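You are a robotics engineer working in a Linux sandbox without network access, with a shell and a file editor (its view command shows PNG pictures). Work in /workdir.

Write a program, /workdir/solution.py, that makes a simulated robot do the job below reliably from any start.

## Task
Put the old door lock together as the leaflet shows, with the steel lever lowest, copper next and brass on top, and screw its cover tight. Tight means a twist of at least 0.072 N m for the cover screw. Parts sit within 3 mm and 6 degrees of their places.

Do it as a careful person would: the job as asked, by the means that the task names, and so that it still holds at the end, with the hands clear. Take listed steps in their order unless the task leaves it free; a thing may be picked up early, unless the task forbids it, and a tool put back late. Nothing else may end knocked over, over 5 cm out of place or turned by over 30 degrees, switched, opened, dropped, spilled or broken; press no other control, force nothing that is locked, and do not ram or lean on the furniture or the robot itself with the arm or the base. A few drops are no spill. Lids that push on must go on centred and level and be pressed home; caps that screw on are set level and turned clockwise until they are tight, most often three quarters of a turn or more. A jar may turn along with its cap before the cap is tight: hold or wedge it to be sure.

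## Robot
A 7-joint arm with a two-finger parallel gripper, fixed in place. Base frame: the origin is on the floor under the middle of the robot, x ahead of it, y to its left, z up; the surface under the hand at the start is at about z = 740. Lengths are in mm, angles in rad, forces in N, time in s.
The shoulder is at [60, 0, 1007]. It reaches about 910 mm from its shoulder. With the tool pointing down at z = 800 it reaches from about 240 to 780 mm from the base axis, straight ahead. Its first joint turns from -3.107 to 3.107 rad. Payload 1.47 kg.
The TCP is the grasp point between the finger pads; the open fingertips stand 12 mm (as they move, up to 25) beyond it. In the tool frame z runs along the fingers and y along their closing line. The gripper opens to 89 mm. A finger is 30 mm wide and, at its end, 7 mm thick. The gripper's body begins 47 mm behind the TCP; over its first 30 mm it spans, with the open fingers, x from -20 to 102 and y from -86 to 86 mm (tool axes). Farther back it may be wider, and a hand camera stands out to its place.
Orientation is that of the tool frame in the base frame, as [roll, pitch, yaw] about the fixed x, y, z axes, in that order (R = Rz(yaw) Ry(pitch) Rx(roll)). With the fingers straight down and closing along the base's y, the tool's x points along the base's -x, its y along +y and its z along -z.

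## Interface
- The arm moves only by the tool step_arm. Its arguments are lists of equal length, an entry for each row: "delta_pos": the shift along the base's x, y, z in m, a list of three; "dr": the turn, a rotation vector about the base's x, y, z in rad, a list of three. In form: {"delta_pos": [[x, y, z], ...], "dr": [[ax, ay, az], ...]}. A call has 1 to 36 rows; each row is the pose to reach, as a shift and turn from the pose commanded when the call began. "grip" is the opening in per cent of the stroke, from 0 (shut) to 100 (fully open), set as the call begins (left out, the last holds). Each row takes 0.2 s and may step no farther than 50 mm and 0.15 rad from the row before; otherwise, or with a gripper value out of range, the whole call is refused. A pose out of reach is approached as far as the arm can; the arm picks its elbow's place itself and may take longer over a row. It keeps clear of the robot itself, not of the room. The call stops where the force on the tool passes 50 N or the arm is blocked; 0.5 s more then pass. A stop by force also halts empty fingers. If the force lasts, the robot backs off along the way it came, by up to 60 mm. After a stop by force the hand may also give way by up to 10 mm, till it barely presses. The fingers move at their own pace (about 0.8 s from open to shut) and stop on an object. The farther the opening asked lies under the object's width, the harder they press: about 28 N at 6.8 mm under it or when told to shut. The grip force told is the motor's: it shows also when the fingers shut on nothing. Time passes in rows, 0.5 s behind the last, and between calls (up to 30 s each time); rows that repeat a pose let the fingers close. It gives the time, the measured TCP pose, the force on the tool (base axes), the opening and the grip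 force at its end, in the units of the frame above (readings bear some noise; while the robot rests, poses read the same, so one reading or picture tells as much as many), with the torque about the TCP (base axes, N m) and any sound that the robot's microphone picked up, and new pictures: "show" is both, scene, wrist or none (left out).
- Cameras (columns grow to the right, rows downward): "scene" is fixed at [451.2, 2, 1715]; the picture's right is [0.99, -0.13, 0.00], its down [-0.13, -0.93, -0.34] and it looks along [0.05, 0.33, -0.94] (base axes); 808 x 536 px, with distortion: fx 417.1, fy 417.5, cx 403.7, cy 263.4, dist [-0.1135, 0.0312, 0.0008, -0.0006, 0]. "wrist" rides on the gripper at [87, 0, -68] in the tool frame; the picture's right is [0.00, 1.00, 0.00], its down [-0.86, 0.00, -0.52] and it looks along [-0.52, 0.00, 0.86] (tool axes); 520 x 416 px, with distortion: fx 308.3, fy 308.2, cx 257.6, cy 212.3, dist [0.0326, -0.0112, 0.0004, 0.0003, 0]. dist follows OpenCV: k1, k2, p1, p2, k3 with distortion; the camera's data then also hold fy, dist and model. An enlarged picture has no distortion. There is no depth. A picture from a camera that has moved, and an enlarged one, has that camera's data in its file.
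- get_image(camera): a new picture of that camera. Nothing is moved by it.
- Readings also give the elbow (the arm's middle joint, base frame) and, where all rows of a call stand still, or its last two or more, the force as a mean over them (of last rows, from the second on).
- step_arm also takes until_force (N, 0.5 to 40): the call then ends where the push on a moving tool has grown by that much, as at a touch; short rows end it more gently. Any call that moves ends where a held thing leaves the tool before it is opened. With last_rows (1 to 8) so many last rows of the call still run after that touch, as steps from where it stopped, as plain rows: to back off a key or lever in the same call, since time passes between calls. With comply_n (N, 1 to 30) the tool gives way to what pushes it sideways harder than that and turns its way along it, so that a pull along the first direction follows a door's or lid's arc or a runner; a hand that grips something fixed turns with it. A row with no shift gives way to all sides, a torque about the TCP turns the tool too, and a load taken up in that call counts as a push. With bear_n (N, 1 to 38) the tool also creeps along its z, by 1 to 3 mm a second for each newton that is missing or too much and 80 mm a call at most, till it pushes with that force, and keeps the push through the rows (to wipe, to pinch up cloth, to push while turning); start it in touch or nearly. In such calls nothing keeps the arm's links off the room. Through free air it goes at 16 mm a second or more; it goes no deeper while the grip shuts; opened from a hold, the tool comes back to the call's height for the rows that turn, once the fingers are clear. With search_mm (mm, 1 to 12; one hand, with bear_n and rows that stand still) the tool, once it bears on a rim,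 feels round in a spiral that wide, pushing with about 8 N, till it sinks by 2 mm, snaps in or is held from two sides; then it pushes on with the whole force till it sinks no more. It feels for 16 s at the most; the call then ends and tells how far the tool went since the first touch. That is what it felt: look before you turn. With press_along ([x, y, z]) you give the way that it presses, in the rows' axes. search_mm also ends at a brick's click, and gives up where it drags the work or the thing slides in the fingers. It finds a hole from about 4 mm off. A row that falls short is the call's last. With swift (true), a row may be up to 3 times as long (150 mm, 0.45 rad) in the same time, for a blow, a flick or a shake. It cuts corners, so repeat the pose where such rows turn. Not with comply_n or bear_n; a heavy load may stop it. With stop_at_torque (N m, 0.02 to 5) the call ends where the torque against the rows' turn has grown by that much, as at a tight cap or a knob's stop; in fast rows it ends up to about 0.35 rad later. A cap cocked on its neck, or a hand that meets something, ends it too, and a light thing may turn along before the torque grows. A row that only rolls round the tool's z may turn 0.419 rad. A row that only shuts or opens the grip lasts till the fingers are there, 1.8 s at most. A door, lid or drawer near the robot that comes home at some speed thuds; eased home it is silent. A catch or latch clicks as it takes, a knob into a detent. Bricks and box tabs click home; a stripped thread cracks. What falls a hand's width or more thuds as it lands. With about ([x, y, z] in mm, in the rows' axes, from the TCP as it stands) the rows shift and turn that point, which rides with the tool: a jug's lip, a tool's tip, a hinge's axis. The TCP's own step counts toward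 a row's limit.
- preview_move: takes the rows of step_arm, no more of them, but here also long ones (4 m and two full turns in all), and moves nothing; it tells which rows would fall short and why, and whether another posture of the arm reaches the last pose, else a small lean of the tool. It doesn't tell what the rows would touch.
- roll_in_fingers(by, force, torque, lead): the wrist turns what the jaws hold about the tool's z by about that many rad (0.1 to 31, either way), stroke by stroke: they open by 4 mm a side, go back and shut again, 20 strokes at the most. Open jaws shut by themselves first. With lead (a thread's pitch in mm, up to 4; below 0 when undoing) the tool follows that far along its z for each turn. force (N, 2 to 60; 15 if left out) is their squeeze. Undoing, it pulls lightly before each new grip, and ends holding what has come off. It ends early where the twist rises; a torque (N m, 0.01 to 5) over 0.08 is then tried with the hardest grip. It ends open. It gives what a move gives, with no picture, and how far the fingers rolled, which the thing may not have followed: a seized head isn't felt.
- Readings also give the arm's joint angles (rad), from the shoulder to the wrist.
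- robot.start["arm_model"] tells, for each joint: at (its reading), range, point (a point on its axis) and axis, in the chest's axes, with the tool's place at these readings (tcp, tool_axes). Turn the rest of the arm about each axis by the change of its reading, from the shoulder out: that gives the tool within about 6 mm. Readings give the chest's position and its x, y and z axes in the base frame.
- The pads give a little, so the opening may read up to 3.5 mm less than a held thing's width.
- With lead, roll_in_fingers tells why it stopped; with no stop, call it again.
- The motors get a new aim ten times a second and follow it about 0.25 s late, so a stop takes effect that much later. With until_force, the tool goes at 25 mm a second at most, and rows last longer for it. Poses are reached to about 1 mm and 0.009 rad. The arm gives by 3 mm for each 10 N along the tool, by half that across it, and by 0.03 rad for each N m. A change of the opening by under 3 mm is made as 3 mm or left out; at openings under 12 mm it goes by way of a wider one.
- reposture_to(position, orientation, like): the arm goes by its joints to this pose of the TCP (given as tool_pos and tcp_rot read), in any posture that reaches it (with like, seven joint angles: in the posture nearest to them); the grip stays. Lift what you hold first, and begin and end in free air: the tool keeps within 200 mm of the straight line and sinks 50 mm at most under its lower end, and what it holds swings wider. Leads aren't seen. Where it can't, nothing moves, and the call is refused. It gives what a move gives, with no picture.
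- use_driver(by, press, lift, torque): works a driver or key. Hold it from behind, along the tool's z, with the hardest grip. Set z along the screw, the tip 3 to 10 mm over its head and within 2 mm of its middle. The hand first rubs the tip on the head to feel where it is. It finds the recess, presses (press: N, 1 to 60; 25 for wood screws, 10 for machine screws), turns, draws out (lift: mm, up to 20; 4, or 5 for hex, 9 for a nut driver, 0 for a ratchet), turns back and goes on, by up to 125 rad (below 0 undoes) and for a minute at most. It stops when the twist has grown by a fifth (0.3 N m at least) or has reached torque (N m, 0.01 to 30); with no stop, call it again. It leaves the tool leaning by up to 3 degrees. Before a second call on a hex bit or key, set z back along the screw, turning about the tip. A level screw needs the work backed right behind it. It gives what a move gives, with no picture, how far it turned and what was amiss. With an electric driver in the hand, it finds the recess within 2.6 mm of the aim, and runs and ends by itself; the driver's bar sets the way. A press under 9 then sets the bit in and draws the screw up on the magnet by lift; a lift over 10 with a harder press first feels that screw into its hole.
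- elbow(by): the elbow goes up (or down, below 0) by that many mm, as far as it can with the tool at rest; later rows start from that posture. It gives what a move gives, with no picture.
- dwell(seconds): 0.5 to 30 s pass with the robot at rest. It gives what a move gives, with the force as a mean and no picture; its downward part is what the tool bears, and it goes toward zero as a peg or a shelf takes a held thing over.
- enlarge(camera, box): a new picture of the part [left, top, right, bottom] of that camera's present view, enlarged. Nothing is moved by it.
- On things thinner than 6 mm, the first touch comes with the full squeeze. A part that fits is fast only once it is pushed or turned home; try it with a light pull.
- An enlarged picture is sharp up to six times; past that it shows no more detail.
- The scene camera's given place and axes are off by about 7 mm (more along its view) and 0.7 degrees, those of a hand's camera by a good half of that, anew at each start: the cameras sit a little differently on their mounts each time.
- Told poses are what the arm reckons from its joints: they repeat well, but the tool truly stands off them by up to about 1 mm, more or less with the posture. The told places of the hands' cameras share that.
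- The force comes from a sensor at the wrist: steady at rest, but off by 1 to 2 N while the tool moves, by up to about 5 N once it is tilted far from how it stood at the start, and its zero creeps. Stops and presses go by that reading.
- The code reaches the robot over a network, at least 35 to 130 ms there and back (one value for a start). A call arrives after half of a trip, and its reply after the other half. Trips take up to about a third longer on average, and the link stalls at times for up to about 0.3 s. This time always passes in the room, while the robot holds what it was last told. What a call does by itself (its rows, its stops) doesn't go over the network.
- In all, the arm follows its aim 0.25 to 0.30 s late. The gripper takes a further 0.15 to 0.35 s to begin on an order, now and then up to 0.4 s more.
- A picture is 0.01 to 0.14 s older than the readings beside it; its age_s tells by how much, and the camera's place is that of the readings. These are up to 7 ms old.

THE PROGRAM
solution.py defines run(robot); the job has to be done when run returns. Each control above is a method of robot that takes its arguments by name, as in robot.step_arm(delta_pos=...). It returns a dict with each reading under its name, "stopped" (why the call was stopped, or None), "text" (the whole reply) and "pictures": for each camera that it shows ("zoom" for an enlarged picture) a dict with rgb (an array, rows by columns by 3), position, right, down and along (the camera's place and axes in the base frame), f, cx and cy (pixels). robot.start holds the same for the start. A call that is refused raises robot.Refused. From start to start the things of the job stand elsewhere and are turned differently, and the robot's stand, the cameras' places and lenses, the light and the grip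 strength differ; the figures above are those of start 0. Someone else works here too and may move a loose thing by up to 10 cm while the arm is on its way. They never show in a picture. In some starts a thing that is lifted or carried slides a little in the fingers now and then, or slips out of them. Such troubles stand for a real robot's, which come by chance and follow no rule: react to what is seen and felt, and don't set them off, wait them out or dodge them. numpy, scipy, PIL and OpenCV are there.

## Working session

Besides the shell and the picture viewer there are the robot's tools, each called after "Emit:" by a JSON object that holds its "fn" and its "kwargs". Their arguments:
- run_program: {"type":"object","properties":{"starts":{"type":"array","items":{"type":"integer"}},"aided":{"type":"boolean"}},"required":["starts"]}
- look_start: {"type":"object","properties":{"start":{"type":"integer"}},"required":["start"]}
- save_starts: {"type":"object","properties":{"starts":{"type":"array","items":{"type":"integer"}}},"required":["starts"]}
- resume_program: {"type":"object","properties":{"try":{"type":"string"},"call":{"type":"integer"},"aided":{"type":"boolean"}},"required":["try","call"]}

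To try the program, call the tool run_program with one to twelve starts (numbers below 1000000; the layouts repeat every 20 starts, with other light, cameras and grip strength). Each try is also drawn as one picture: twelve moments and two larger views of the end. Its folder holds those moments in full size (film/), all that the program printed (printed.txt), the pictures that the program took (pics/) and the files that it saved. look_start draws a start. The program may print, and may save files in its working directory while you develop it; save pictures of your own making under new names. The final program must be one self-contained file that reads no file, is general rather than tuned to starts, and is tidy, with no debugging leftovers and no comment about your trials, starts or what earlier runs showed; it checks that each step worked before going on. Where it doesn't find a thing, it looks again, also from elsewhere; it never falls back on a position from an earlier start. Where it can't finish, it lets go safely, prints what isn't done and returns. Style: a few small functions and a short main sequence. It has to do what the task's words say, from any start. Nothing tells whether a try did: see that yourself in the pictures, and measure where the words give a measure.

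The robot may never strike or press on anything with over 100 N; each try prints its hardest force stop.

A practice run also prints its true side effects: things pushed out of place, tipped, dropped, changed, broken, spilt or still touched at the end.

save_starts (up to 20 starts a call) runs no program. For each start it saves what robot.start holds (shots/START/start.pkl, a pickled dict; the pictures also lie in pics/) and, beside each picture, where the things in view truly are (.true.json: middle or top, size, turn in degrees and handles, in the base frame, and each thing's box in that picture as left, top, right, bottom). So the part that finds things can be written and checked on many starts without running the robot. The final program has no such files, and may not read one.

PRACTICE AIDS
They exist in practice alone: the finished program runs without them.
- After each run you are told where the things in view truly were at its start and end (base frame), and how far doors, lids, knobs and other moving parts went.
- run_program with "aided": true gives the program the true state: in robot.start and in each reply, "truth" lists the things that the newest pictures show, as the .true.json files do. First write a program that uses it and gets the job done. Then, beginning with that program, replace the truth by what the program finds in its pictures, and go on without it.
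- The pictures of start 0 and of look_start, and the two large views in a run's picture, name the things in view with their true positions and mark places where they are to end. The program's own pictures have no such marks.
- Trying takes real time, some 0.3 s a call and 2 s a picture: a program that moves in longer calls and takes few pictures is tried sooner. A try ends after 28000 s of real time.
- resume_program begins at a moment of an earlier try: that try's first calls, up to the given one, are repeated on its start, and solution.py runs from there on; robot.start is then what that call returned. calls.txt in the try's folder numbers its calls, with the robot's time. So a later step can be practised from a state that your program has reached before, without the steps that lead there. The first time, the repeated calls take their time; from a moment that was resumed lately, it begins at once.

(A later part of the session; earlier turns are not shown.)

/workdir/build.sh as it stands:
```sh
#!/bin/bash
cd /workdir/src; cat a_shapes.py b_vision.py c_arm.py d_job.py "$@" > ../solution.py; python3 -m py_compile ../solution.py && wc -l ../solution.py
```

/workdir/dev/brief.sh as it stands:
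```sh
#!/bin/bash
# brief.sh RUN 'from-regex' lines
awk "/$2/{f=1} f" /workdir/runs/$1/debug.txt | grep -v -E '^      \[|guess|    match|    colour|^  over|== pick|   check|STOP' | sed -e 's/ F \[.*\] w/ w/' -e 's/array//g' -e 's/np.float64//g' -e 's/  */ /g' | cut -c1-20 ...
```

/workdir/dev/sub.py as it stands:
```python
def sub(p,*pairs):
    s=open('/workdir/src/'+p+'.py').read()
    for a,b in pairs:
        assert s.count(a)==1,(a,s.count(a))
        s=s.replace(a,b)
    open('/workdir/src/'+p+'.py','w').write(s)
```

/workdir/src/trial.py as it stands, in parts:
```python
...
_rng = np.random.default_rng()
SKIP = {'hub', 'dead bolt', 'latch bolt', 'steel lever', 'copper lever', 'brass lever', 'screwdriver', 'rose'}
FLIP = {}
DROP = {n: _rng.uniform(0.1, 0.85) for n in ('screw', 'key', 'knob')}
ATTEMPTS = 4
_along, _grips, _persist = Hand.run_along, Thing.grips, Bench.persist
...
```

```bash
cd /workdir/dev; cat > /tmp/e.py <<'E'
from sub import sub
sub('d_job',
("""        wrong = np.interp(off[0], [20, 90, 180], [0, 330, 440]) + 250 * bool(self.in_rack) + 1000 * (off.min(0) > 25)
        wrong = maximum_filter1d(wrong, 9)
""","""        wrong = np.interp(off[:2].min(0) if self.in_rack else off[0], [20, 90, 180], [0, 330, 440])
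        wrong = maximum_filter1d(wrong + 250 * bool(self.in_rack) + 1000 * (off.min(0) > 25), 9)
"""))
E
PYTHONPATH=. python3 /tmp/e.py
for k in 0 1; do python3 t_plan.py $k key knob | tail -n +13 > /tmp/p$k.txt & done; wait; cat /tmp/p[01].txt | grep -v WORK; cd ..; sed -i 's/^ATTEMPTS = 4/ATTEMPTS = 5/; s/for n in (.screw., .key., .knob.)/for n in ("screw", "key")/; s/^SKIP = {/SKIP = {"knob", /' src/trial.py; ./build.sh debug.py trial.py
```

```text
key side 0 [ 0.01 -1.   -0.05]
     pinch w28 play 9 tip [ 0. -0. 63.] pitch 9 roll 133 | cost 253 tilt 93 fall 0 lean 9 rest 93 at [220. -80.] 20 0.4s 12.0s
     pinch w28 play 9 tip [ 0. -9. 46.] pitch 54 roll -135 rack| STOW cost 93 lean -39 roll -157 0.2s
key side 1 [ 0.01  1.   -0.05]
     pinch w6 play 9 tip [ 0.  4. 45.] pitch 27 roll 3 | cost 259 tilt 93 fall 0 lean 27 rest 93 at [200. -20.] 60 0.2s 2.4s
     pinch w28 play 9 tip [ 0. 11. 48.] pitch 63 roll 87 cover| STOW cost 120 lean -30 roll 4 0.2s
key side 2 [-0.98  0.    0.2 ]
     pinch w6 play 9 tip [-1.  0. 46.] pitch 27 roll -80 | cost 589 tilt 78 fall -0 lean 27 rest 78 at [220. -40.] -20 0.5s 3.9s
     pinch w6 play 9 tip [-11.   0.  30.] pitch 63 roll 97 rack| STOW cost 34 lean -15 roll 111 0.4s
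key side 3 [ 1.   -0.    0.04]
     pinch w4 play 9 tip [-5.  0. 50.] pitch -18 roll -87 cover| STOW cost 203 lean 70 roll 96 0.3s
knob side 0 [-0.94  0.    0.35]
     pinch w50.4 play 9 tip [ 2.  0. 49.] pitch 36 roll 19 rack| STOW cost 71 lean -34 roll 118 3.2s
knob side 1 [-0.9   0.27  0.34]
     pinch w50.4 play 9 tip [-0.  0. 48.] pitch 45 roll 47 rack| STOW cost 53 lean -25 roll 88 3.1s
knob side 2 [-0.68  0.66  0.33]
     pinch w50.4 play 9 tip [ 1.  1. 52.] pitch 63 roll -46 rack| STOW cost 15 lean -7 roll -1 2.9s
knob side 3 [-0.27  0.9   0.34]
     pinch w50.4 play 9 tip [ 4.  1. 50.] pitch 27 roll -14 rack| STOW cost 91 lean -43 roll 133 3.3s
knob side 4 [ 0.  0. -1.]
     pinch w17.8 play 9 tip [-9.  0. 33.] pitch -36 roll 101 | cost 283 tilt 78 fall 0 lean 66 rest 70 at [240. -60.] 0 2.2s 5.4s
     pinch w50.4 play 9 tip [ 0.  1. 50.] pitch 54 roll -64 rack| STOW cost 32 lean -16 roll 28 4.1s
key side 0 [ 0.01 -1.   -0.05]
     pinch w28 play 9 tip [ 0. -6. 44.] pitch -36 roll 88 rack| STOW cost 154 lean 57 roll 24 0.2s
key side 1 [ 0.01  1.   -0.05]
     pinch w28 play 9 tip [ 0. -2. 55.] pitch -0 roll 69 | cost 251 tilt 93 fall 0 lean 0 rest 93 at [220. -40.] 40 0.2s 3.6s
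     pinch w28 play 9 tip [ 0. 11. 48.] pitch 63 roll 69 cover| STOW cost 120 lean -30 roll 4 0.2s
key side 2 [-0.98  0.    0.2 ]
     pinch w6 play 9 tip [ 3.  0. 34.] pitch -0 roll 138 | cost 581 tilt 78 fall -0 lean 0 rest 78 at [220. -40.] -20 0.4s 3.8s
     pinch w6 play 9 tip [-11.   0.  30.] pitch 63 roll 97 rack| STOW cost 34 lean -15 roll 111 0.3s
key side 3 [ 1.   -0.    0.04]
     pinch w4 play 9 tip [-5.  0. 50.] pitch -18 roll -111 cover| STOW cost 203 lean 70 roll 96 0.4s
knob side 0 [-0.94  0.    0.35]
     pinch w50.4 play 9 tip [13. -3. 54.] pitch 0 roll 12 rack| STOW cost 140 lean 69 roll -77 2.9s
knob side 1 [-0.9   0.27  0.34]
     pinch w50.4 play 9 tip [-6.  3. 51.] pitch -18 roll 51 rack| STOW cost 107 lean 52 roll 90 3.0s
knob side 2 [-0.68  0.66  0.33]
     pinch w50.4 play 9 tip [ 1. -1. 49.] pitch 36 roll 24 rack| STOW cost 72 lean -35 roll 73 3.6s
knob side 3 [-0.27  0.9   0.34]
     pinch w50.4 play 9 tip [ 7.  0. 51.] pitch -18 roll 42 rack| STOW cost 105 lean 52 roll -62 3.0s
knob side 4 [ 0.  0. -1.]
     pinch w17.8 play 9 tip [-9.  0. 33.] pitch -36 roll 103 | cost 283 tilt 78 fall 0 lean 66 rest 70 at [240. -60.] 0 2.6s 5.8s
     pinch w50.4 play 9 tip [ 0.  1. 50.] pitch 54 roll -64 rack| STOW cost 32 lean -16 roll 28 2.9s
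1554 ../solution.py
```

Emit:
{"fn": "run_program", "kwargs": {"starts": [40,44,46,49], "aided": true}}

```text
start 40: the program ran to its end; ended at 1423 s after 542 calls; force stops 0; side effects: none; picture: runs/028_start40/film.png
truly, at the start (base frame, mm): latch bolt middle [450.0, 659.0, 747.0], turned -43.0 degrees; dead bolt middle [300.0, 596.0, 748.0], turned -42.0 degrees; spindle hub middle [585.0, 406.0, 750.0], turned -23.0 degrees; steel lever middle [219.0, 481.0, 755.0], turned -45.0 degrees; copper lever middle [258.0, 520.0, 755.0], turned -45.0 degrees; brass lever middle [179.0, 441.0, 755.0], turned -45.0 degrees; lock cover middle [526.0, 131.0, 748.0], turned -48.0 degrees; knob rose middle [656.0, 323.0, 744.0], turned -17.0 degrees; door knob middle [668.0, 194.0, 781.0], turned -45.0 degrees; door key middle [612.0, 251.0, 777.0], turned -45.0 degrees; cover screw middle [566.0, 297.0, 766.0], turned -45.0 degrees; cross screwdriver middle [319.0, 300.0, 755.0], turned 136.0 degrees; acorn finial middle [21.0, 622.0, 778.0], turned -45.0 degrees; acorn finial middle [64.0, 665.0, 778.0], turned -45.0 degrees; end post middle [113.0, 714.0, 820.0], turned -45.0 degrees; end post middle [159.0, 760.0, 820.0], turned -45.0 degrees
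truly, at the end (base frame, mm): dead bolt middle [300.0, 596.0, 748.0], turned -42.0 degrees; spindle hub middle [585.0, 406.0, 750.0], turned -23.0 degrees; copper lever middle [258.0, 520.0, 755.0], turned -45.0 degrees; lock cover middle [428.0, 378.0, 785.0], turned -45.0 degrees; knob rose middle [656.0, 323.0, 744.0], turned -17.0 degrees; door knob middle [668.0, 194.0, 781.0], turned -45.0 degrees; door key middle [401.0, 346.0, 794.0], turned -45.0 degrees; cover screw middle [409.0, 410.0, 779.0], turned -17.0 degrees; cross screwdriver middle [319.0, 300.0, 755.0], turned 136.0 degrees; leaflet middle [715.0, 508.0, 873.0], turned -38.0 degrees
Mishap with the cover: stopped in row 7: the held thing left the tool; the commanded pose 
DROP screw share 0.25 at [118.  32.  55.]
Mishap with the screw: released
Mishap with the screw: it was no longer where it had been seen
Mishap with the screw: stopped in row 30: the held thing left the tool; the commanded pose
DROP key share 0.70 at [ 85. -12.  68.]
Mishap with the key: released
Mishap with the key: it was not found
Mishap with the key: something was in the way of the fingers
The lock is put together; its screw held 0.00 N m.

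start 44: the program ran to its end; ended at 431 s after 222 calls; force stops 0; side effects: none; picture: runs/028_start44/film.png
truly, at the start (base frame, mm): latch bolt middle [693.0, 211.0, 747.0], turned -93.0 degrees; dead bolt middle [636.0, 192.0, 748.0], turned -82.0 degrees; spindle hub middle [698.0, -226.0, 750.0], turned -57.0 degrees; steel lever middle [495.0, 185.0, 755.0], turned -90.0 degrees; copper lever middle [557.0, 185.0, 755.0], turned -89.0 degrees; brass lever middle [438.0, 185.0, 755.0], turned -90.0 degrees; lock cover middle [471.0, -289.0, 748.0], turned -78.0 degrees; knob rose middle [789.0, -243.0, 744.0], turned -80.0 degrees; door knob middle [610.0, -335.0, 781.0], turned -90.0 degrees; door key middle [610.0, -255.0, 777.0], turned -90.0 degrees; cover screw middle [610.0, -190.0, 766.0], turned -90.0 degrees; cross screwdriver middle [433.0, -53.0, 755.0], turned 91.0 degrees
truly, at the end (base frame, mm): latch bolt middle [693.0, 211.0, 747.0], turned -93.0 degrees; dead bolt middle [636.0, 192.0, 748.0], turned -82.0 degrees; spindle hub middle [698.0, -226.0, 750.0], turned -57.0 degrees; steel lever middle [495.0, 185.0, 755.0], turned -90.0 degrees; copper lever middle [557.0, 185.0, 755.0], turned -89.0 degrees; brass lever middle [438.0, 185.0, 755.0], turned -90.0 degrees; lock cover middle [570.0, -36.0, 785.0], turned -90.0 degrees; knob rose middle [789.0, -243.0, 744.0], turned -80.0 degrees; door knob middle [610.0, -335.0, 781.0], turned -90.0 degrees; door key middle [528.0, -37.0, 795.0], turned -90.0 degrees; cover screw middle [579.0, 1.0, 779.0], turned 79.0 degrees; cross screwdriver middle [433.0, -53.0, 755.0], turned 91.0 degrees; leaflet middle [836.0, 39.0, 873.0], turned -90.0 degrees
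DROP screw share 0.84 at [-16.  12.  54.]
Mishap with the screw: released
DROP key share 0.16 at [220.  39.  68.]
Mishap with the key: released
The lock is put together; its screw held 0.00 N m.

start 46: the program ran to its end; ended at 973 s after 428 calls; force stops 0; side effects: none; picture: runs/028_start46/film.png
truly, at the start (base frame, mm): latch bolt middle [402.0, 619.0, 747.0], turned -51.0 degrees; dead bolt middle [318.0, 559.0, 748.0], turned -32.0 degrees; spindle hub middle [598.0, 365.0, 750.0], turned -29.0 degrees; steel lever middle [219.0, 481.0, 755.0], turned -45.0 degrees; copper lever middle [256.0, 531.0, 755.0], turned -45.0 degrees; brass lever middle [179.0, 441.0, 755.0], turned -45.0 degrees; lock cover middle [544.0, 149.0, 748.0], turned -52.0 degrees; knob rose middle [674.0, 333.0, 744.0], turned -58.0 degrees; door knob middle [668.0, 194.0, 781.0], turned -45.0 degrees; door key middle [612.0, 251.0, 777.0], turned -45.0 degrees; cover screw middle [566.0, 297.0, 766.0], turned -45.0 degrees; acorn finial middle [21.0, 622.0, 778.0], turned -45.0 degrees; acorn finial middle [64.0, 665.0, 778.0], turned -45.0 degrees; cross screwdriver middle [336.0, 268.0, 755.0], turned 142.0 degrees; end post middle [113.0, 714.0, 820.0], turned -45.0 degrees
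truly, at the end (base frame, mm): latch bolt middle [402.0, 619.0, 747.0], turned -51.0 degrees; dead bolt middle [318.0, 559.0, 748.0], turned -32.0 degrees; spindle hub middle [598.0, 365.0, 750.0], turned -29.0 degrees; steel lever middle [219.0, 481.0, 755.0], turned -45.0 degrees; copper lever middle [256.0, 531.0, 755.0], turned -45.0 degrees; brass lever middle [179.0, 441.0, 755.0], turned -45.0 degrees; lock cover middle [429.0, 378.0, 785.0], turned -45.0 degrees; knob rose middle [674.0, 333.0, 744.0], turned -58.0 degrees; door knob middle [668.0, 194.0, 781.0], turned -45.0 degrees; door key middle [401.0, 346.0, 794.0], turned -44.0 degrees; cover screw middle [409.0, 410.0, 779.0], turned -122.0 degrees; cross screwdriver middle [336.0, 268.0, 755.0], turned 142.0 degrees; leaflet middle [704.0, 531.0, 873.0], turned -49.0 degrees
DROP screw share 0.43 at [78. 27. 55.]
Mishap with the screw: released
DROP key share 0.80 at [ 59. -21.  68.]
Mishap with the key: released
The lock is put together; its screw held 0.00 N m.

start 49: the program ran to its end; ended at 1099 s after 466 calls; force stops 0; side effects: none; picture: runs/028_start49/film.png
truly, at the start (base frame, mm): latch bolt middle [387.0, 653.0, 747.0], turned -53.0 degrees; dead bolt middle [275.0, 628.0, 748.0], turned -47.0 degrees; spindle hub middle [671.0, 331.0, 750.0], turned -60.0 degrees; steel lever middle [219.0, 481.0, 755.0], turned -45.0 degrees; copper lever middle [258.0, 520.0, 755.0], turned -45.0 degrees; brass lever middle [187.0, 435.0, 755.0], turned -48.0 degrees; lock cover middle [539.0, 135.0, 748.0], turned -65.0 degrees; knob rose middle [759.0, 316.0, 744.0], turned -71.0 degrees; door knob middle [668.0, 194.0, 781.0], turned -45.0 degrees;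 door key middle [612.0, 251.0, 777.0], turned -45.0 degrees; cover screw middle [566.0, 297.0, 766.0], turned -45.0 degrees; cross screwdriver middle [333.0, 290.0, 755.0], turned 130.0 degrees
truly, at the end (base frame, mm): latch bolt middle [387.0, 653.0, 747.0], turned -53.0 degrees; dead bolt middle [275.0, 628.0, 748.0], turned -47.0 degrees; spindle hub middle [671.0, 331.0, 750.0], turned -60.0 degrees; steel lever middle [219.0, 481.0, 755.0], turned -45.0 degrees; copper lever middle [258.0, 520.0, 755.0], turned -45.0 degrees; brass lever middle [187.0, 435.0, 755.0], turned -48.0 degrees; lock cover middle [428.0, 378.0, 785.0], turned -45.0 degrees; knob rose middle [759.0, 316.0, 744.0], turned -71.0 degrees; door knob middle [668.0, 194.0, 781.0], turned -45.0 degrees; door key middle [400.0, 346.0, 794.0], turned -45.0 degrees; cover screw middle [409.0, 410.0, 779.0], turned 31.0 degrees; cross screwdriver middle [333.0, 290.0, 755.0], turned 130.0 degrees; leaflet middle [652.0, 575.0, 873.0], turned -45.0 degrees
Mishap with the cover: stopped in row 6: the held thing left the tool; the commanded pose 
Mishap with the cover: stopped in row 5: the held thing left the tool; the commanded pose 
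DROP screw share 0.35 at [97. 28. 56.]
Mishap with the screw: released
Mishap with the screw: something was in the way of the fingers
DROP key share 0.66 at [ 86. -12.  69.]
Mishap with the key: released
The lock is put together; its screw held 0.00 N m.
```

```bash
cd /workdir/dev; for s in 40 49; do echo "#### $s"; ./brief.sh 028_start$s 'DROP screw' 130 | grep -v -E 'unwind| ->|held \[' | cut -c1-200 | head -75; done; cd ..; ./build.sh debug.py
```

```text
#### 40
DROP screw share 0.25 at [118. 32. 55.]
Mishap with the screw: released
 changes [118. 32.] [[116, 14], [-64, 46]]
 inspected screw 0.36 (([513.3, 304.7, 743.2]), 'up', ([-0.99, -0. , 0.11]), 22, 'log', 298) [([513.0, 306.0, 743.0], -37.0, 'tilt', 81, [736.0, 750.0])]
 inspected screw 0.34 (([419.2, 476. , 778. ]), 'up', ([-0.91, 0.34, 0.23]), 102, 'log', 388) [([513.0, 306.0, 743.0], -37.0, 'tilt', 81, [736.0, 750.0])]
 plan GRAB 20.3 tip [ 3. -4. 12.] pitch 0 slant 0 roll 110 play 9 clash [0, 0, 7] up [-0.99 -0. 0.11]
Mishap with the screw: it was no longer where it had been seen
 changes [111. 9.] [[112, 14], [-68, 50], [100, -42], [-216, -86]]
 inspected screw 0.34 (([513.6, 304.9, 743.2]), 'up', ([-0.99, -0. , 0.11]), 23, 'log', 481) [([513.0, 306.0, 743.0], -37.0, 'tilt', 81, [736.0, 750.0])]
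 inspected screw 0.27 (([419.5, 476.3, 777.3]), 'up', ([-0.98, -0. , 0.19]), 46, 'log', 583) [([513.0, 306.0, 743.0], -37.0, 'tilt', 81, [736.0, 750.0])]
 plan GRAB 20.8 tip [ 3. -4. 11.] pitch 0 slant 0 roll -80 play 9 clash [0, 0, 14] up [-0.99 -0. 0.11]
 lowered -0.24 [-0.4 -0.12] t 623.6 w 29.4
 shut 20.8
== lay screw at [180. -20.] -75 tilt 83 fall 0 lean 0 roll 144 rest [-0.99 -0. 0.11]
Mishap with the screw: stopped in row 30: the held thing left the tool; the commanded pose is now the measured one
 changes [172. -17.] [[152, -26]]
 inspected screw 0.36 (([521.2, 252.3, 743.2]), 'up', ([-0.99, -0. , 0.11]), -171, 'log', 709) [([521.0, 254.0, 743.0], 99.0, 'tilt', 80, [737.0, 750.0])]
 plan pinch 5 tip [-1. 0. -1.] pitch 9 slant 0 roll -17 play 9 clash [0, 0, 0] up [-0.99 -0. 0.11]
 lowered -0.44 [0.08 0.17] t 742.9 w 14.4
 shut 3.8
== lay screw at [160. -20.] -55 tilt 84 fall 0 lean 9 roll 54 rest [-0.99 0. 0.11]
 lowered -0.17 [0.15 0.28] t 764.2 w 3.8
 changes [160. -20.] [[160, -22]]
 inspected screw 0.35 (([528.7, 248.1, 743.1]), 'up', ([-0.99, -0. , 0.11]), -99, 'log', 836) [([528.0, 249.0, 743.0], 168.0, 'tilt', 81, [736.0, 750.0])]
 plan pinch 8.6 tip [-10. 0. 12.] pitch 63 slant 0 roll 58 play 9 clash [0, 0, 0] up [-0.99 -0. 0.11]
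 lowered -0.59 [-0.62 0.18] t 847.8 w 17.3
 shut 9.0
== put screw 851.9
 lowered 0.53 [-0.31 0.03] t 869.4 w 9.0
 plan WORK 8.6 tip [ 0. 0. 13.] pitch 0 slant 1 roll -58 play 9 clash [0, 0, 14] up [ 0. -0.01 1. ]
 lowered -0.69 [-0.59 1.16] t 889.1 w 17.6
 shut 9.3
== put screw 893.2
 lowered 0.80 [0.33 0.03] t 911.8 w 9.3
 plan WORK 4 tip [ 0. 0. 48.] pitch 0 slant -1 roll 113 play 9 clash [0, 0, 0] up [ 0. -0.01 1. ]
 lowered -0.58 [-0.02 -0.05] t 928.1 w 14.1
 shut 3.8
== put key 932.2
DROP key share 0.70 at [ 85. -12. 68.]
 SOUND heard: thud
Mishap with the key: released
 changes [ 84. -11.] [[240, -2], [-64, 42]]
 found key None [([606.0, 199.0, 753.0], -36.0, 'tilt', 87, [737.0, 768.0])]
Mishap with the key: it was not found
 changes [ 84. -11.] [[240, -2], [-64, 46], [-280, -102]]
 inspected key 0.32 (([606.3, 197.5, 753.3]), 'up', ([ 1. , -0. , 0.04]), -35, 'log', 1006) [([606.0, 199.0, 753.0], -36.0, 'tilt', 87, [737.0, 768.0])]
 plan pinch 4 tip [ 2. 0. 46.] pitch 54 slant 0 roll -57 play 5 clash [3, 7, 23] up [ 1. -0. 0.04]
 lowered 22.50 [18.2 -0.27] t 1214.6 w 9.0
Mishap with the key: something was in the way of the fingers
 changes [252. -1.] [[252, -2], [-64, 50]]
 inspected key 0.32 (([605.6, 198. , 753.4]), 'up', ([ 1. , -0. , 0.04]), -32, 'log', 1124) [([606.0, 200.0, 753.0], -36.0, 'tilt', 87, [737.0, 768.0])]
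 plan pinch 4 tip [-3. 0. 48.] pitch -27 slant 0 roll 124 play 5 clash [3, 7, 14] up [ 1. -0. 0.04]
 lowered -3.27 [1.7 0.1] t 1356.2 w 8.3
 shut 6.1
== put key 1360.0
 lowered 0.24 [0.34 0.23] t 1378.7 w 6.1
 plan WORK 4 tip [ 0. 0. 48.] pitch 0 slant 0 roll 94 play 9 clash [0, 0, 0] up [0. 0. 1.]
 lowered 0.35 [-0.22 0.13] t 1394.7 w 10.9
 shut 3.8
== put key 1398.6
 lowered -0.32 [-0.51 0.36] t 1415.1 w 3.8
The lock is put together; its screw held 0.00 N m.
#### 49
DROP screw share 0.35 at [97. 28. 56.]
Mishap with the screw: released
 changes [96. 28.] [[116, 34], [68, -38], [252, 58], [-220, -98]]
 inspected screw 0.48 (([538.7, 317.5, 741.7]), 'up', ([-0.99, 0. , 0.11]), 157, 'log', 497) [([541.0, 319.0, 743.0], 97.0, 'tilt', 81, [736.0, 750.0])]
 plan pinch 8.6 tip [-0. -4. 18.] pitch 0 slant 0 roll -55 play 5 clash [1, 3, 35] up [-0.99 0. 0.11]
 lowered 15.26 [-0.18 0.02] t 567.6 w 14.1
Mishap with the screw: something was in the way of the fingers
 changes [123. 36.] [[120, 34], [68, -42], [-64, 38], [252, 54]]
 inspected screw 0.48 (([538.9, 317.4, 741.6]), 'up', ([-0.99, 0. , 0.11]), 155, 'log', 629) [([541.0, 319.0, 743.0], 97.0, 'tilt', 81, [736.0, 750.0])]
 plan pinch 8.6 tip [-0. -4. 18.] pitch 0 slant 0 roll 124 play 5 clash [1, 6, 31] up [-0.99 0. 0.11]
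 lowered -0.57 [ 0.09 -0.11] t 679.2 w 14.1
 shut 8.7
== lay screw at [240. -80.] -95 tilt 82 fall 0 lean -3 roll 113 rest [-0. 0.99 0.11]
 lowered 0.83 [0.01 0.27] t 708.7 w 8.7
 changes [240. -80.] [[240, -78], [212, -146], [252, 58], [188, 22]]
 inspected screw 0.46 (([542. , 150.7, 741.9]), 'up', ([-0.99, -0. , 0.11]), 130, 'log', 762) [([544.0, 152.0, 743.0], 70.0, 'tilt', 81, [736.0, 750.0])]
 plan pinch 8.6 tip [-10. 0. 12.] pitch 63 slant 0 roll -68 play 9 clash [0, 0, 0] up [-0.99 -0. 0.11]
 lowered -0.58 [-0.39 -0.59] t 812.1 w 18.0
 shut 8.7
== put screw 815.9
 lowered 0.13 [0.24 0.6 ] t 837.0 w 8.7
 plan WORK 8.6 tip [ 0. 0. 13.] pitch 0 slant 0 roll -12 play 9 clash [0, 0, 3] up [-0. -0. 1.]
 lowered -0.40 [-0.25 0.18] t 862.1 w 17.7
 shut 8.7
== put screw 866.1
 lowered 0.19 [0.2 0.21] t 881.9 w 8.7
 plan WORK 4 tip [ 0. 0. 48.] pitch 0 slant 0 roll 113 play 9 clash [0, 0, 0] up [ 0. -0. 1.]
 lowered 0.27 [0.29 0.57] t 897.3 w 14.1
 shut 3.9
== put key 901.3
DROP key share 0.66 at [ 86. -12. 69.]
 SOUND heard: thud
Mishap with the key: released
 changes [ 86. -12.] [[252, -18], [-8, 26]]
 inspected key 0.49 (([604.9, 174. , 751.3]), 'up', ([ 1. , -0. , 0.04]), -47, 'log', 917) [([607.0, 175.0, 753.0], -47.0, 'tilt', 87, [737.0, 768.0])]
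 plan pinch 4 tip [ 1. 0. 44.] pitch 45 slant 0 roll -65 play 9 clash [0, 0, 0] up [ 1. -0. 0.04]
 lowered -3.55 [-2.55 0.1 ] t 1029.2 w 12.9
 shut 6.0
== put key 1033.1
 lowered 0.79 [-0.28 -0.37] t 1051.5 w 6.0
 plan WORK 4 tip [ 0. 0. 48.] pitch 0 slant 0 roll 95 play 9 clash [0, 0, 0] up [-0. 0. 1.]
 lowered -0.11 [-0.28 -0.04] t 1072.3 w 10.8
 shut 3.9
== put key 1076.4
 lowered 0.08 [-0.43 0.44] t 1091.1 w 3.9
The lock is put together; its screw held 0.00 N m.
1509 ../solution.py
```

Emit:
{"fn": "run_program", "kwargs": {"starts": [52,53,54,55,56,57,58,59,60,61,62,63]}}

```text
start 52: the program ran to its end; ended at 1006 s after 604 calls; force stops 0; side effects: none; picture: runs/029_start52/film.png
truly, at the start (base frame, mm): latch bolt middle [419.0, 564.0, 747.0], turned -67.0 degrees; dead bolt middle [289.0, 588.0, 748.0], turned -49.0 degrees; spindle hub middle [679.0, 397.0, 750.0], turned -53.0 degrees; steel lever middle [220.0, 499.0, 753.0], turned -46.0 degrees; copper lever middle [258.0, 520.0, 755.0], turned -45.0 degrees; brass lever middle [179.0, 441.0, 755.0], turned -45.0 degrees; lock cover middle [495.0, 156.0, 748.0], turned -45.0 degrees; knob rose middle [753.0, 304.0, 744.0], turned -52.0 degrees; door knob middle [668.0, 194.0, 781.0], turned -45.0 degrees; door key middle [612.0, 251.0, 777.0], turned -45.0 degrees; cover screw middle [566.0, 297.0, 766.0], turned -45.0 degrees; acorn finial middle [21.0, 622.0, 778.0], turned -45.0 degrees; cross screwdriver middle [300.0, 279.0, 755.0], turned 128.0 degrees; acorn finial middle [64.0, 665.0, 778.0], turned -45.0 degrees; end post middle [113.0, 714.0, 820.0], turned -45.0 degrees; end post middle [159.0, 760.0, 820.0], turned -45.0 degrees
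truly, at the end (base frame, mm): latch bolt middle [417.0, 432.0, 768.0], turned -45.0 degrees; dead bolt middle [402.0, 382.0, 769.0], turned -45.0 degrees; lock cover middle [428.0, 378.0, 785.0], turned -45.0 degrees; knob rose middle [472.0, 377.0, 785.0], turned -37.0 degrees; door knob middle [472.0, 378.0, 801.0], turned -44.0 degrees; door key middle [401.0, 346.0, 794.0], turned -45.0 degrees; cover screw middle [409.0, 410.0, 774.0], turned 52.0 degrees; cross screwdriver middle [299.0, 280.0, 755.0], turned 129.0 degrees; leaflet middle [561.0, 665.0, 873.0], turned -50.0 degrees
The lock is put together; its screw held 0.21 N m.

start 53: the program ran to its end; ended at 1072 s after 589 calls; force stops 0; side effects: none; picture: runs/029_start53/film.png
truly, at the start (base frame, mm): latch bolt middle [416.0, 553.0, 747.0], turned -44.0 degrees; dead bolt middle [325.0, 542.0, 748.0], turned -55.0 degrees; spindle hub middle [590.0, 383.0, 750.0], turned -60.0 degrees; steel lever middle [214.0, 489.0, 755.0], turned -45.0 degrees; copper lever middle [268.0, 516.0, 755.0], turned -44.0 degrees; brass lever middle [179.0, 441.0, 755.0], turned -45.0 degrees; lock cover middle [496.0, 147.0, 748.0], turned -59.0 degrees; knob rose middle [751.0, 295.0, 744.0], turned -46.0 degrees; door knob middle [668.0, 194.0, 781.0], turned -45.0 degrees; door key middle [612.0, 251.0, 777.0], turned -45.0 degrees; cover screw middle [566.0, 297.0, 766.0], turned -45.0 degrees; cross screwdriver middle [312.0, 318.0, 755.0], turned 134.0 degrees; acorn finial middle [21.0, 622.0, 778.0], turned -45.0 degrees; acorn finial middle [64.0, 665.0, 778.0], turned -45.0 degrees; end post middle [113.0, 714.0, 820.0], turned -45.0 degrees; end post middle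 [159.0, 760.0, 820.0], turned -45.0 degrees
truly, at the end (base frame, mm): latch bolt middle [417.0, 432.0, 768.0], turned -45.0 degrees; dead bolt middle [402.0, 382.0, 769.0], turned -45.0 degrees; lock cover middle [428.0, 378.0, 785.0], turned -45.0 degrees; knob rose middle [472.0, 377.0, 785.0], turned -30.0 degrees; door knob middle [472.0, 377.0, 801.0], turned -45.0 degrees; door key middle [401.0, 346.0, 794.0], turned -45.0 degrees; cover screw middle [409.0, 410.0, 774.0], turned 51.0 degrees; cross screwdriver middle [297.0, 307.0, 755.0], turned 135.0 degrees; leaflet middle [592.0, 630.0, 873.0], turned -41.0 degrees
The lock is put together; its screw held 0.18 N m.

start 54: the program ran to its end; ended at 974 s after 584 calls; force stops 0; side effects: none; picture: runs/029_start54/film.png
truly, at the start (base frame, mm): latch bolt middle [306.0, 663.0, 747.0], turned -50.0 degrees; dead bolt middle [281.0, 620.0, 748.0], turned -49.0 degrees; spindle hub middle [662.0, 358.0, 750.0], turned -81.0 degrees; steel lever middle [219.0, 481.0, 755.0], turned -45.0 degrees; copper lever middle [258.0, 520.0, 755.0], turned -45.0 degrees; brass lever middle [179.0, 441.0, 755.0], turned -45.0 degrees; lock cover middle [515.0, 131.0, 748.0], turned -60.0 degrees; knob rose middle [717.0, 280.0, 744.0], turned -17.0 degrees; door knob middle [668.0, 194.0, 781.0], turned -45.0 degrees; door key middle [612.0, 251.0, 777.0], turned -45.0 degrees; cover screw middle [566.0, 297.0, 766.0], turned -45.0 degrees
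truly, at the end (base frame, mm): latch bolt middle [417.0, 432.0, 768.0], turned -45.0 degrees; dead bolt middle [402.0, 382.0, 769.0], turned -45.0 degrees; lock cover middle [428.0, 378.0, 785.0], turned -45.0 degrees; knob rose middle [471.0, 378.0, 785.0], turned -69.0 degrees; door knob middle [472.0, 377.0, 801.0], turned -45.0 degrees; door key middle [399.0, 347.0, 795.0], turned -46.0 degrees; cover screw middle [409.0, 410.0, 774.0], turned 46.0 degrees; cross screwdriver middle [310.0, 316.0, 755.0], turned 126.0 degrees; leaflet middle [552.0, 661.0, 873.0], turned -52.0 degrees
The lock is put together; its screw held 0.20 N m.

start 55: the program ran to its end; ended at 1105 s after 630 calls; force stops 0; side effects: none; picture: runs/029_start55/film.png
truly, at the start (base frame, mm): latch bolt middle [366.0, 596.0, 747.0], turned -40.0 degrees; dead bolt middle [311.0, 583.0, 748.0], turned -48.0 degrees; spindle hub middle [684.0, 359.0, 750.0], turned -49.0 degrees; steel lever middle [219.0, 481.0, 755.0], turned -45.0 degrees; copper lever middle [258.0, 520.0, 755.0], turned -45.0 degrees; brass lever middle [179.0, 441.0, 755.0], turned -45.0 degrees; lock cover middle [497.0, 147.0, 748.0], turned -40.0 degrees; knob rose middle [716.0, 266.0, 744.0], turned -46.0 degrees; door knob middle [668.0, 194.0, 781.0], turned -45.0 degrees; door key middle [612.0, 251.0, 777.0], turned -45.0 degrees; cover screw middle [566.0, 297.0, 766.0], turned -45.0 degrees; cross screwdriver middle [306.0, 302.0, 755.0], turned 118.0 degrees
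truly, at the end (base frame, mm): latch bolt middle [417.0, 431.0, 768.0], turned -45.0 degrees; dead bolt middle [402.0, 382.0, 769.0], turned -45.0 degrees; lock cover middle [428.0, 379.0, 785.0], turned -45.0 degrees; knob rose middle [471.0, 377.0, 785.0], turned -8.0 degrees; door knob middle [471.0, 377.0, 801.0], turned -45.0 degrees; door key middle [401.0, 346.0, 794.0], turned -45.0 degrees; cover screw middle [409.0, 410.0, 774.0], turned 61.0 degrees; cross screwdriver middle [305.0, 303.0, 755.0], turned 117.0 degrees; leaflet middle [533.0, 677.0, 873.0], turned -36.0 degrees
Mishap with the screwdriver: stopped in row 8: the held thing left the tool; the commanded
The lock is put together; its screw held 0.18 N m.

start 56: the program ran to its end; ended at 1042 s after 607 calls; force stops 0; side effects: none; picture: runs/029_start56/film.png
truly, at the start (base frame, mm): latch bolt middle [330.0, 615.0, 747.0], turned -18.0 degrees; dead bolt middle [400.0, 656.0, 748.0], turned -44.0 degrees; spindle hub middle [608.0, 344.0, 750.0], turned -46.0 degrees; steel lever middle [219.0, 481.0, 755.0], turned -45.0 degrees; copper lever middle [258.0, 520.0, 755.0], turned -45.0 degrees; brass lever middle [179.0, 441.0, 755.0], turned -45.0 degrees; lock cover middle [504.0, 155.0, 748.0], turned -28.0 degrees; knob rose middle [696.0, 288.0, 744.0], turned -44.0 degrees; door knob middle [668.0, 194.0, 781.0], turned -45.0 degrees; door key middle [612.0, 251.0, 777.0], turned -45.0 degrees; cover screw middle [566.0, 297.0, 766.0], turned -45.0 degrees; cross screwdriver middle [331.0, 296.0, 755.0], turned 143.0 degrees; acorn finial middle [64.0, 665.0, 778.0], turned -45.0 degrees; end post middle [113.0, 714.0, 820.0], turned -45.0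 degrees; end post middle [159.0, 760.0, 820.0], turned -45.0 degrees
truly, at the end (base frame, mm): latch bolt middle [416.0, 432.0, 768.0], turned -45.0 degrees; dead bolt middle [403.0, 381.0, 769.0], turned -45.0 degrees; lock cover middle [428.0, 378.0, 785.0], turned -45.0 degrees; knob rose middle [472.0, 377.0, 785.0], turned -30.0 degrees; door knob middle [473.0, 377.0, 801.0], turned -45.0 degrees; door key middle [400.0, 347.0, 795.0], turned -45.0 degrees; cover screw middle [409.0, 410.0, 774.0], turned 40.0 degrees; cross screwdriver middle [330.0, 296.0, 755.0], turned 123.0 degrees; leaflet middle [685.0, 572.0, 873.0], turned -47.0 degrees
The lock is put together; its screw held 0.20 N m.

start 57: the program ran to its end; ended at 1041 s after 616 calls; force stops 0; side effects: none; picture: runs/029_start57/film.png
truly, at the start (base frame, mm): latch bolt middle [402.0, 679.0, 747.0], turned -68.0 degrees; dead bolt middle [290.0, 592.0, 748.0], turned -30.0 degrees; spindle hub middle [660.0, 352.0, 750.0], turned -26.0 degrees; steel lever middle [238.0, 483.0, 753.0], turned -43.0 degrees; copper lever middle [260.0, 536.0, 755.0], turned -45.0 degrees; brass lever middle [177.0, 455.0, 753.0], turned -44.0 degrees; lock cover middle [520.0, 174.0, 748.0], turned -54.0 degrees; knob rose middle [711.0, 274.0, 744.0], turned -35.0 degrees; door knob middle [668.0, 194.0, 781.0], turned -45.0 degrees; door key middle [612.0, 251.0, 777.0], turned -45.0 degrees; cover screw middle [566.0, 297.0, 766.0], turned -45.0 degrees; cross screwdriver middle [313.0, 328.0, 755.0], turned 124.0 degrees; leaflet middle [663.0, 543.0, 873.0], turned -46.0 degrees
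truly, at the end (base frame, mm): latch bolt middle [416.0, 432.0, 768.0], turned -45.0 degrees; dead bolt middle [402.0, 382.0, 769.0], turned -45.0 degrees; lock cover middle [429.0, 378.0, 785.0], turned -45.0 degrees; knob rose middle [472.0, 377.0, 785.0], turned 79.0 degrees; door knob middle [472.0, 377.0, 801.0], turned -45.0 degrees; door key middle [401.0, 346.0, 794.0], turned -45.0 degrees; cover screw middle [409.0, 410.0, 774.0], turned 63.0 degrees; cross screwdriver middle [314.0, 327.0, 755.0], turned 125.0 degrees; leaflet middle [663.0, 543.0, 873.0], turned -46.0 degrees
The lock is put together; its screw held 0.25 N m.

start 58: the program ran to its end; ended at 1110 s after 650 calls; force stops 0; side effects: none; picture: runs/029_start58/film.png
truly, at the start (base frame, mm): latch bolt middle [406.0, 601.0, 747.0], turned -16.0 degrees; dead bolt middle [322.0, 563.0, 748.0], turned -38.0 degrees; spindle hub middle [559.0, 425.0, 750.0], turned -64.0 degrees; steel lever middle [235.0, 482.0, 755.0], turned -43.0 degrees; copper lever middle [258.0, 520.0, 755.0], turned -45.0 degrees; brass lever middle [179.0, 441.0, 755.0], turned -45.0 degrees; lock cover middle [534.0, 154.0, 748.0], turned -39.0 degrees; knob rose middle [733.0, 260.0, 744.0], turned -32.0 degrees; door knob middle [668.0, 194.0, 781.0], turned -45.0 degrees; door key middle [612.0, 251.0, 777.0], turned -45.0 degrees; cover screw middle [566.0, 297.0, 766.0], turned -45.0 degrees; cross screwdriver middle [297.0, 296.0, 755.0], turned 144.0 degrees; end post middle [113.0, 714.0, 820.0], turned -45.0 degrees; acorn finial middle [21.0, 622.0, 778.0], turned -45.0 degrees; acorn finial middle [64.0, 665.0, 778.0], turned -45.0 degrees; leaflet middle [610.0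, 642.0, 873.0], turned -51.0 degrees
truly, at the end (base frame, mm): latch bolt middle [417.0, 432.0, 768.0], turned -44.0 degrees; dead bolt middle [402.0, 381.0, 769.0], turned -45.0 degrees; lock cover middle [428.0, 378.0, 785.0], turned -45.0 degrees; knob rose middle [472.0, 377.0, 785.0], turned 5.0 degrees; door knob middle [472.0, 377.0, 801.0], turned -45.0 degrees; door key middle [401.0, 346.0, 794.0], turned -45.0 degrees; cover screw middle [409.0, 410.0, 774.0], turned -51.0 degrees; cross screwdriver middle [298.0, 297.0, 755.0], turned 145.0 degrees; leaflet middle [610.0, 642.0, 873.0], turned -51.0 degrees
Mishap with the screw: stopped in row 24: the held thing left the tool; the commanded pose
The lock is put together; its screw held 0.17 N m.

start 59: the program ran to its end; ended at 1255 s after 680 calls; force stops 0; side effects: none; picture: runs/029_start59/film.png
truly, at the start (base frame, mm): latch bolt middle [326.0, 672.0, 747.0], turned -15.0 degrees; dead bolt middle [285.0, 596.0, 748.0], turned -46.0 degrees; spindle hub middle [596.0, 439.0, 750.0], turned -71.0 degrees; steel lever middle [219.0, 481.0, 755.0], turned -45.0 degrees; copper lever middle [258.0, 520.0, 755.0], turned -45.0 degrees; brass lever middle [179.0, 441.0, 755.0], turned -45.0 degrees; lock cover middle [503.0, 155.0, 748.0], turned -46.0 degrees; knob rose middle [672.0, 320.0, 744.0], turned -73.0 degrees; door knob middle [668.0, 194.0, 781.0], turned -45.0 degrees; door key middle [612.0, 251.0, 777.0], turned -45.0 degrees; cover screw middle [566.0, 297.0, 766.0], turned -45.0 degrees; acorn finial middle [21.0, 622.0, 778.0], turned -45.0 degrees; acorn finial middle [64.0, 665.0, 778.0], turned -45.0 degrees; end post middle [113.0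, 714.0, 820.0], turned -45.0 degrees; end post middle [159.0, 760.0, 820.0], turned -45.0 degrees; cross screwdriver middle [323.0, 323.0, 755.0], turned 130.0 degrees
truly, at the end (base frame, mm): latch bolt middle [417.0, 432.0, 768.0], turned -46.0 degrees; dead bolt middle [402.0, 381.0, 769.0], turned -45.0 degrees; lock cover middle [429.0, 378.0, 785.0], turned -45.0 degrees; knob rose middle [472.0, 377.0, 785.0], turned -60.0 degrees; door knob middle [472.0, 378.0, 801.0], turned -45.0 degrees; door key middle [401.0, 345.0, 794.0], turned -45.0 degrees; cover screw middle [409.0, 410.0, 774.0], turned 57.0 degrees; cross screwdriver middle [310.0, 294.0, 755.0], turned 130.0 degrees; leaflet middle [612.0, 638.0, 873.0], turned -40.0 degrees
Mishap with the hub: it was no longer where it had been seen
The lock is put together; its screw held 0.17 N m.

start 60: the program ran to its end; ended at 1543 s after 739 calls; force stops 0; side effects: none; picture: runs/029_start60/film.png
truly, at the start (base frame, mm): latch bolt middle [450.0, 659.0, 747.0], turned -43.0 degrees; dead bolt middle [300.0, 596.0, 748.0], turned -42.0 degrees; spindle hub middle [585.0, 406.0, 750.0], turned -23.0 degrees; steel lever middle [219.0, 481.0, 755.0], turned -45.0 degrees; copper lever middle [258.0, 520.0, 755.0], turned -45.0 degrees; brass lever middle [179.0, 441.0, 755.0], turned -45.0 degrees; lock cover middle [526.0, 131.0, 748.0], turned -48.0 degrees; knob rose middle [656.0, 323.0, 744.0], turned -17.0 degrees; door knob middle [668.0, 194.0, 781.0], turned -45.0 degrees; door key middle [612.0, 251.0, 777.0], turned -45.0 degrees; cover screw middle [566.0, 297.0, 766.0], turned -45.0 degrees; cross screwdriver middle [319.0, 300.0, 755.0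], turned 136.0 degrees
truly, at the end (base frame, mm): latch bolt middle [417.0, 432.0, 768.0], turned -45.0 degrees; dead bolt middle [402.0, 381.0, 769.0], turned -45.0 degrees; lock cover middle [428.0, 378.0, 785.0], turned -45.0 degrees; knob rose middle [472.0, 376.0, 785.0], turned -9.0 degrees; door knob middle [472.0, 377.0, 801.0], turned -45.0 degrees; door key middle [402.0, 346.0, 795.0], turned -46.0 degrees; cover screw middle [409.0, 410.0, 774.0], turned 61.0 degrees; cross screwdriver middle [316.0, 297.0, 755.0], turned 122.0 degrees; leaflet middle [715.0, 508.0, 873.0], turned -38.0 degrees
Mishap with the dead bolt: it was no longer where it had been seen
Mishap with the dead bolt: stopped in row 8: the held thing left the tool; the commanded p
Mishap with the brass lever: stopped in row 8: the held thing left the tool; the commanded
Mishap with the brass lever: stopped in row 30: the held thing left the tool; the commande
The lock is put together; its screw held 0.18 N m.

start 61: the program ran to its end; ended at 1212 s after 659 calls; force stops 0; side effects: none; picture: runs/029_start61/film.png
truly, at the start (base frame, mm): latch bolt middle [347.0, 672.0, 747.0], turned -23.0 degrees; dead bolt middle [318.0, 572.0, 748.0], turned -33.0 degrees; spindle hub middle [612.0, 363.0, 750.0], turned -59.0 degrees; steel lever middle [219.0, 481.0, 755.0], turned -45.0 degrees; copper lever middle [258.0, 520.0, 755.0], turned -45.0 degrees; brass lever middle [179.0, 441.0, 755.0], turned -45.0 degrees; lock cover middle [541.0, 119.0, 748.0], turned -25.0 degrees; knob rose middle [732.0, 298.0, 744.0], turned -35.0 degrees; door knob middle [668.0, 194.0, 781.0], turned -45.0 degrees; door key middle [612.0, 251.0, 777.0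], turned -45.0 degrees; cover screw middle [566.0, 297.0, 766.0], turned -45.0 degrees; cross screwdriver middle [310.0, 267.0, 755.0], turned 134.0 degrees; acorn finial middle [21.0, 622.0, 778.0], turned -45.0 degrees
truly, at the end (base frame, mm): latch bolt middle [417.0, 432.0, 768.0], turned -45.0 degrees; dead bolt middle [402.0, 382.0, 769.0], turned -45.0 degrees; lock cover middle [428.0, 378.0, 785.0], turned -45.0 degrees; knob rose middle [472.0, 376.0, 785.0], turned 2.0 degrees; door knob middle [472.0, 377.0, 801.0], turned -45.0 degrees; door key middle [401.0, 346.0, 794.0], turned -45.0 degrees; cover screw middle [409.0, 410.0, 774.0], turned 57.0 degrees; cross screwdriver middle [308.0, 266.0, 755.0], turned 134.0 degrees; leaflet middle [682.0, 599.0, 873.0], turned -55.0 degrees
Mishap with the steel lever: stopped in row 13: the held thing left the tool; the commande
Mishap with the copper lever: stopped in row 10: the held thing left the tool; the command
The lock is put together; its screw held 0.18 N m.

start 62: the program ran to its end; ended at 1171 s after 622 calls; force stops 0; side effects: none; picture: runs/029_start62/film.png
truly, at the start (base frame, mm): latch bolt middle [368.0, 650.0, 747.0], turned -42.0 degrees; dead bolt middle [325.0, 557.0, 748.0], turned -34.0 degrees; spindle hub middle [560.0, 454.0, 750.0], turned -69.0 degrees; steel lever middle [219.0, 481.0, 755.0], turned -45.0 degrees; copper lever middle [258.0, 520.0, 755.0], turned -45.0 degrees; brass lever middle [179.0, 441.0, 755.0], turned -45.0 degrees; lock cover middle [520.0, 124.0, 748.0], turned -62.0 degrees; knob rose middle [742.0, 280.0, 744.0], turned -59.0 degrees; door knob middle [668.0, 194.0, 781.0], turned -45.0 degrees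; door key middle [612.0, 251.0, 777.0], turned -45.0 degrees; cover screw middle [566.0, 297.0, 766.0], turned -45.0 degrees; cross screwdriver middle [308.0, 296.0, 755.0], turned 147.0 degrees; acorn finial middle [21.0, 622.0, 778.0], turned -45.0 degrees; acorn finial middle [64.0, 665.0, 778.0], turned -45.0 degrees
truly, at the end (base frame, mm): latch bolt middle [417.0, 432.0, 768.0], turned -44.0 degrees; dead bolt middle [402.0, 382.0, 769.0], turned -45.0 degrees; lock cover middle [428.0, 379.0, 785.0], turned -45.0 degrees; knob rose middle [471.0, 378.0, 785.0], turned -36.0 degrees; door knob middle [472.0, 377.0, 801.0], turned -45.0 degrees; door key middle [400.0, 346.0, 794.0], turned -45.0 degrees; cover screw middle [409.0, 410.0, 774.0], turned 51.0 degrees; cross screwdriver middle [304.0, 295.0, 755.0], turned 128.0 degrees; leaflet middle [692.0, 587.0, 873.0], turned -57.0 degrees
Mishap with the latch bolt: stopped in row 6: the held thing left the tool; the commanded 
The lock is put together; its screw held 0.19 N m.

start 63: the program ran to its end; ended at 1112 s after 648 calls; force stops 0; side effects: none; picture: runs/029_start63/film.png
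truly, at the start (base frame, mm): latch bolt middle [444.0, 657.0, 747.0], turned -38.0 degrees; dead bolt middle [282.0, 625.0, 748.0], turned -41.0 degrees; spindle hub middle [578.0, 401.0, 750.0], turned -62.0 degrees; steel lever middle [219.0, 481.0, 755.0], turned -45.0 degrees; copper lever middle [263.0, 509.0, 755.0], turned -50.0 degrees; brass lever middle [179.0, 441.0, 755.0], turned -45.0 degrees; lock cover middle [548.0, 129.0, 748.0], turned -42.0 degrees; knob rose middle [706.0, 269.0, 744.0], turned -42.0 degrees; door knob middle [668.0, 194.0, 781.0], turned -45.0 degrees; door key middle [612.0, 251.0, 777.0], turned -45.0 degrees; cover screw middle [566.0, 297.0, 766.0], turned -45.0 degrees
truly, at the end (base frame, mm): latch bolt middle [417.0, 432.0, 768.0], turned -45.0 degrees; dead bolt middle [402.0, 381.0, 769.0], turned -45.0 degrees; lock cover middle [428.0, 378.0, 785.0], turned -45.0 degrees; knob rose middle [473.0, 376.0, 785.0], turned -80.0 degrees; door knob middle [473.0, 377.0, 801.0], turned -45.0 degrees; door key middle [401.0, 346.0, 795.0], turned -45.0 degrees; cover screw middle [409.0, 410.0, 774.0], turned 57.0 degrees; cross screwdriver middle [341.0, 293.0, 755.0], turned 128.0 degrees; leaflet middle [709.0, 475.0, 873.0], turned -44.0 degrees
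The lock is put together; its screw held 0.18 N m.
```

```bash
cd /workdir; cp -r src old/src_029 2>/dev/null; ls runs/029_start60 runs/029_start60/film; cat runs/029_start60/printed.txt | cut -c1-300; for s in 52 53 54 55 56 57 58 59 60 61 62 63; do echo "$s: $(grep -E '^== put' runs/029_start$s/debug.txt | awk '{$1="";$2="";$NF="";print}' | tr -s ' ' | tr '\n' ',')"; done
```

```text
runs/029_start60:
calls.txt
debug.txt
film
film.png
log.pkl
pics
printed.txt
solution.py

runs/029_start60/film:
00_0s.png
01_45s.png
02_85s.png
03_128s.png
04_194s.png
05_316s.png
06_491s.png
07_678s.png
08_982s.png
09_1148s.png
10_1341s.png
11_1543s.png
Mishap with the dead bolt: it was no longer where it had been seen
Mishap with the dead bolt: stopped in row 8: the held thing left the tool; the commanded p
Mishap with the brass lever: stopped in row 8: the held thing left the tool; the commanded
Mishap with the brass lever: stopped in row 30: the held thing left the tool; the commande
The lock is put together; its screw held 0.18 N m.
52:  hub , dead bolt , latch bolt , steel lever , copper lever , brass lever , cover , screw , rose , key , knob ,
53:  hub , dead bolt , latch bolt , steel lever , copper lever , brass lever , cover , screw , rose , key , knob ,
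54:  hub , dead bolt , latch bolt , steel lever , copper lever , brass lever , cover , screw , rose , key , knob ,
55:  hub , dead bolt , latch bolt , steel lever , copper lever , brass lever , cover , screw , rose , key , knob ,
56:  hub , dead bolt , latch bolt , steel lever , copper lever , brass lever , cover , screw , rose , key , knob ,
57:  hub , dead bolt , latch bolt , steel lever , copper lever , brass lever , cover , screw , rose , key , knob ,
58:  hub , dead bolt , latch bolt , steel lever , copper lever , brass lever , cover , screw , screw , rose , key , knob ,
59:  hub , dead bolt , latch bolt , steel lever , copper lever , brass lever , cover , screw , rose , key , knob ,
60:  hub , dead bolt , dead bolt , latch bolt , steel lever , copper lever , brass lever , brass lever , cover , screw , rose , key , knob ,
61:  hub , dead bolt , latch bolt , steel lever , copper lever , copper lever , brass lever , cover , screw , rose , key , knob ,
62:  hub , dead bolt , latch bolt , steel lever , copper lever , brass lever , cover , screw , rose , key , knob ,
63:  hub , dead bolt , latch bolt , steel lever , copper lever , brass lever , cover , screw , rose , key , knob ,
```

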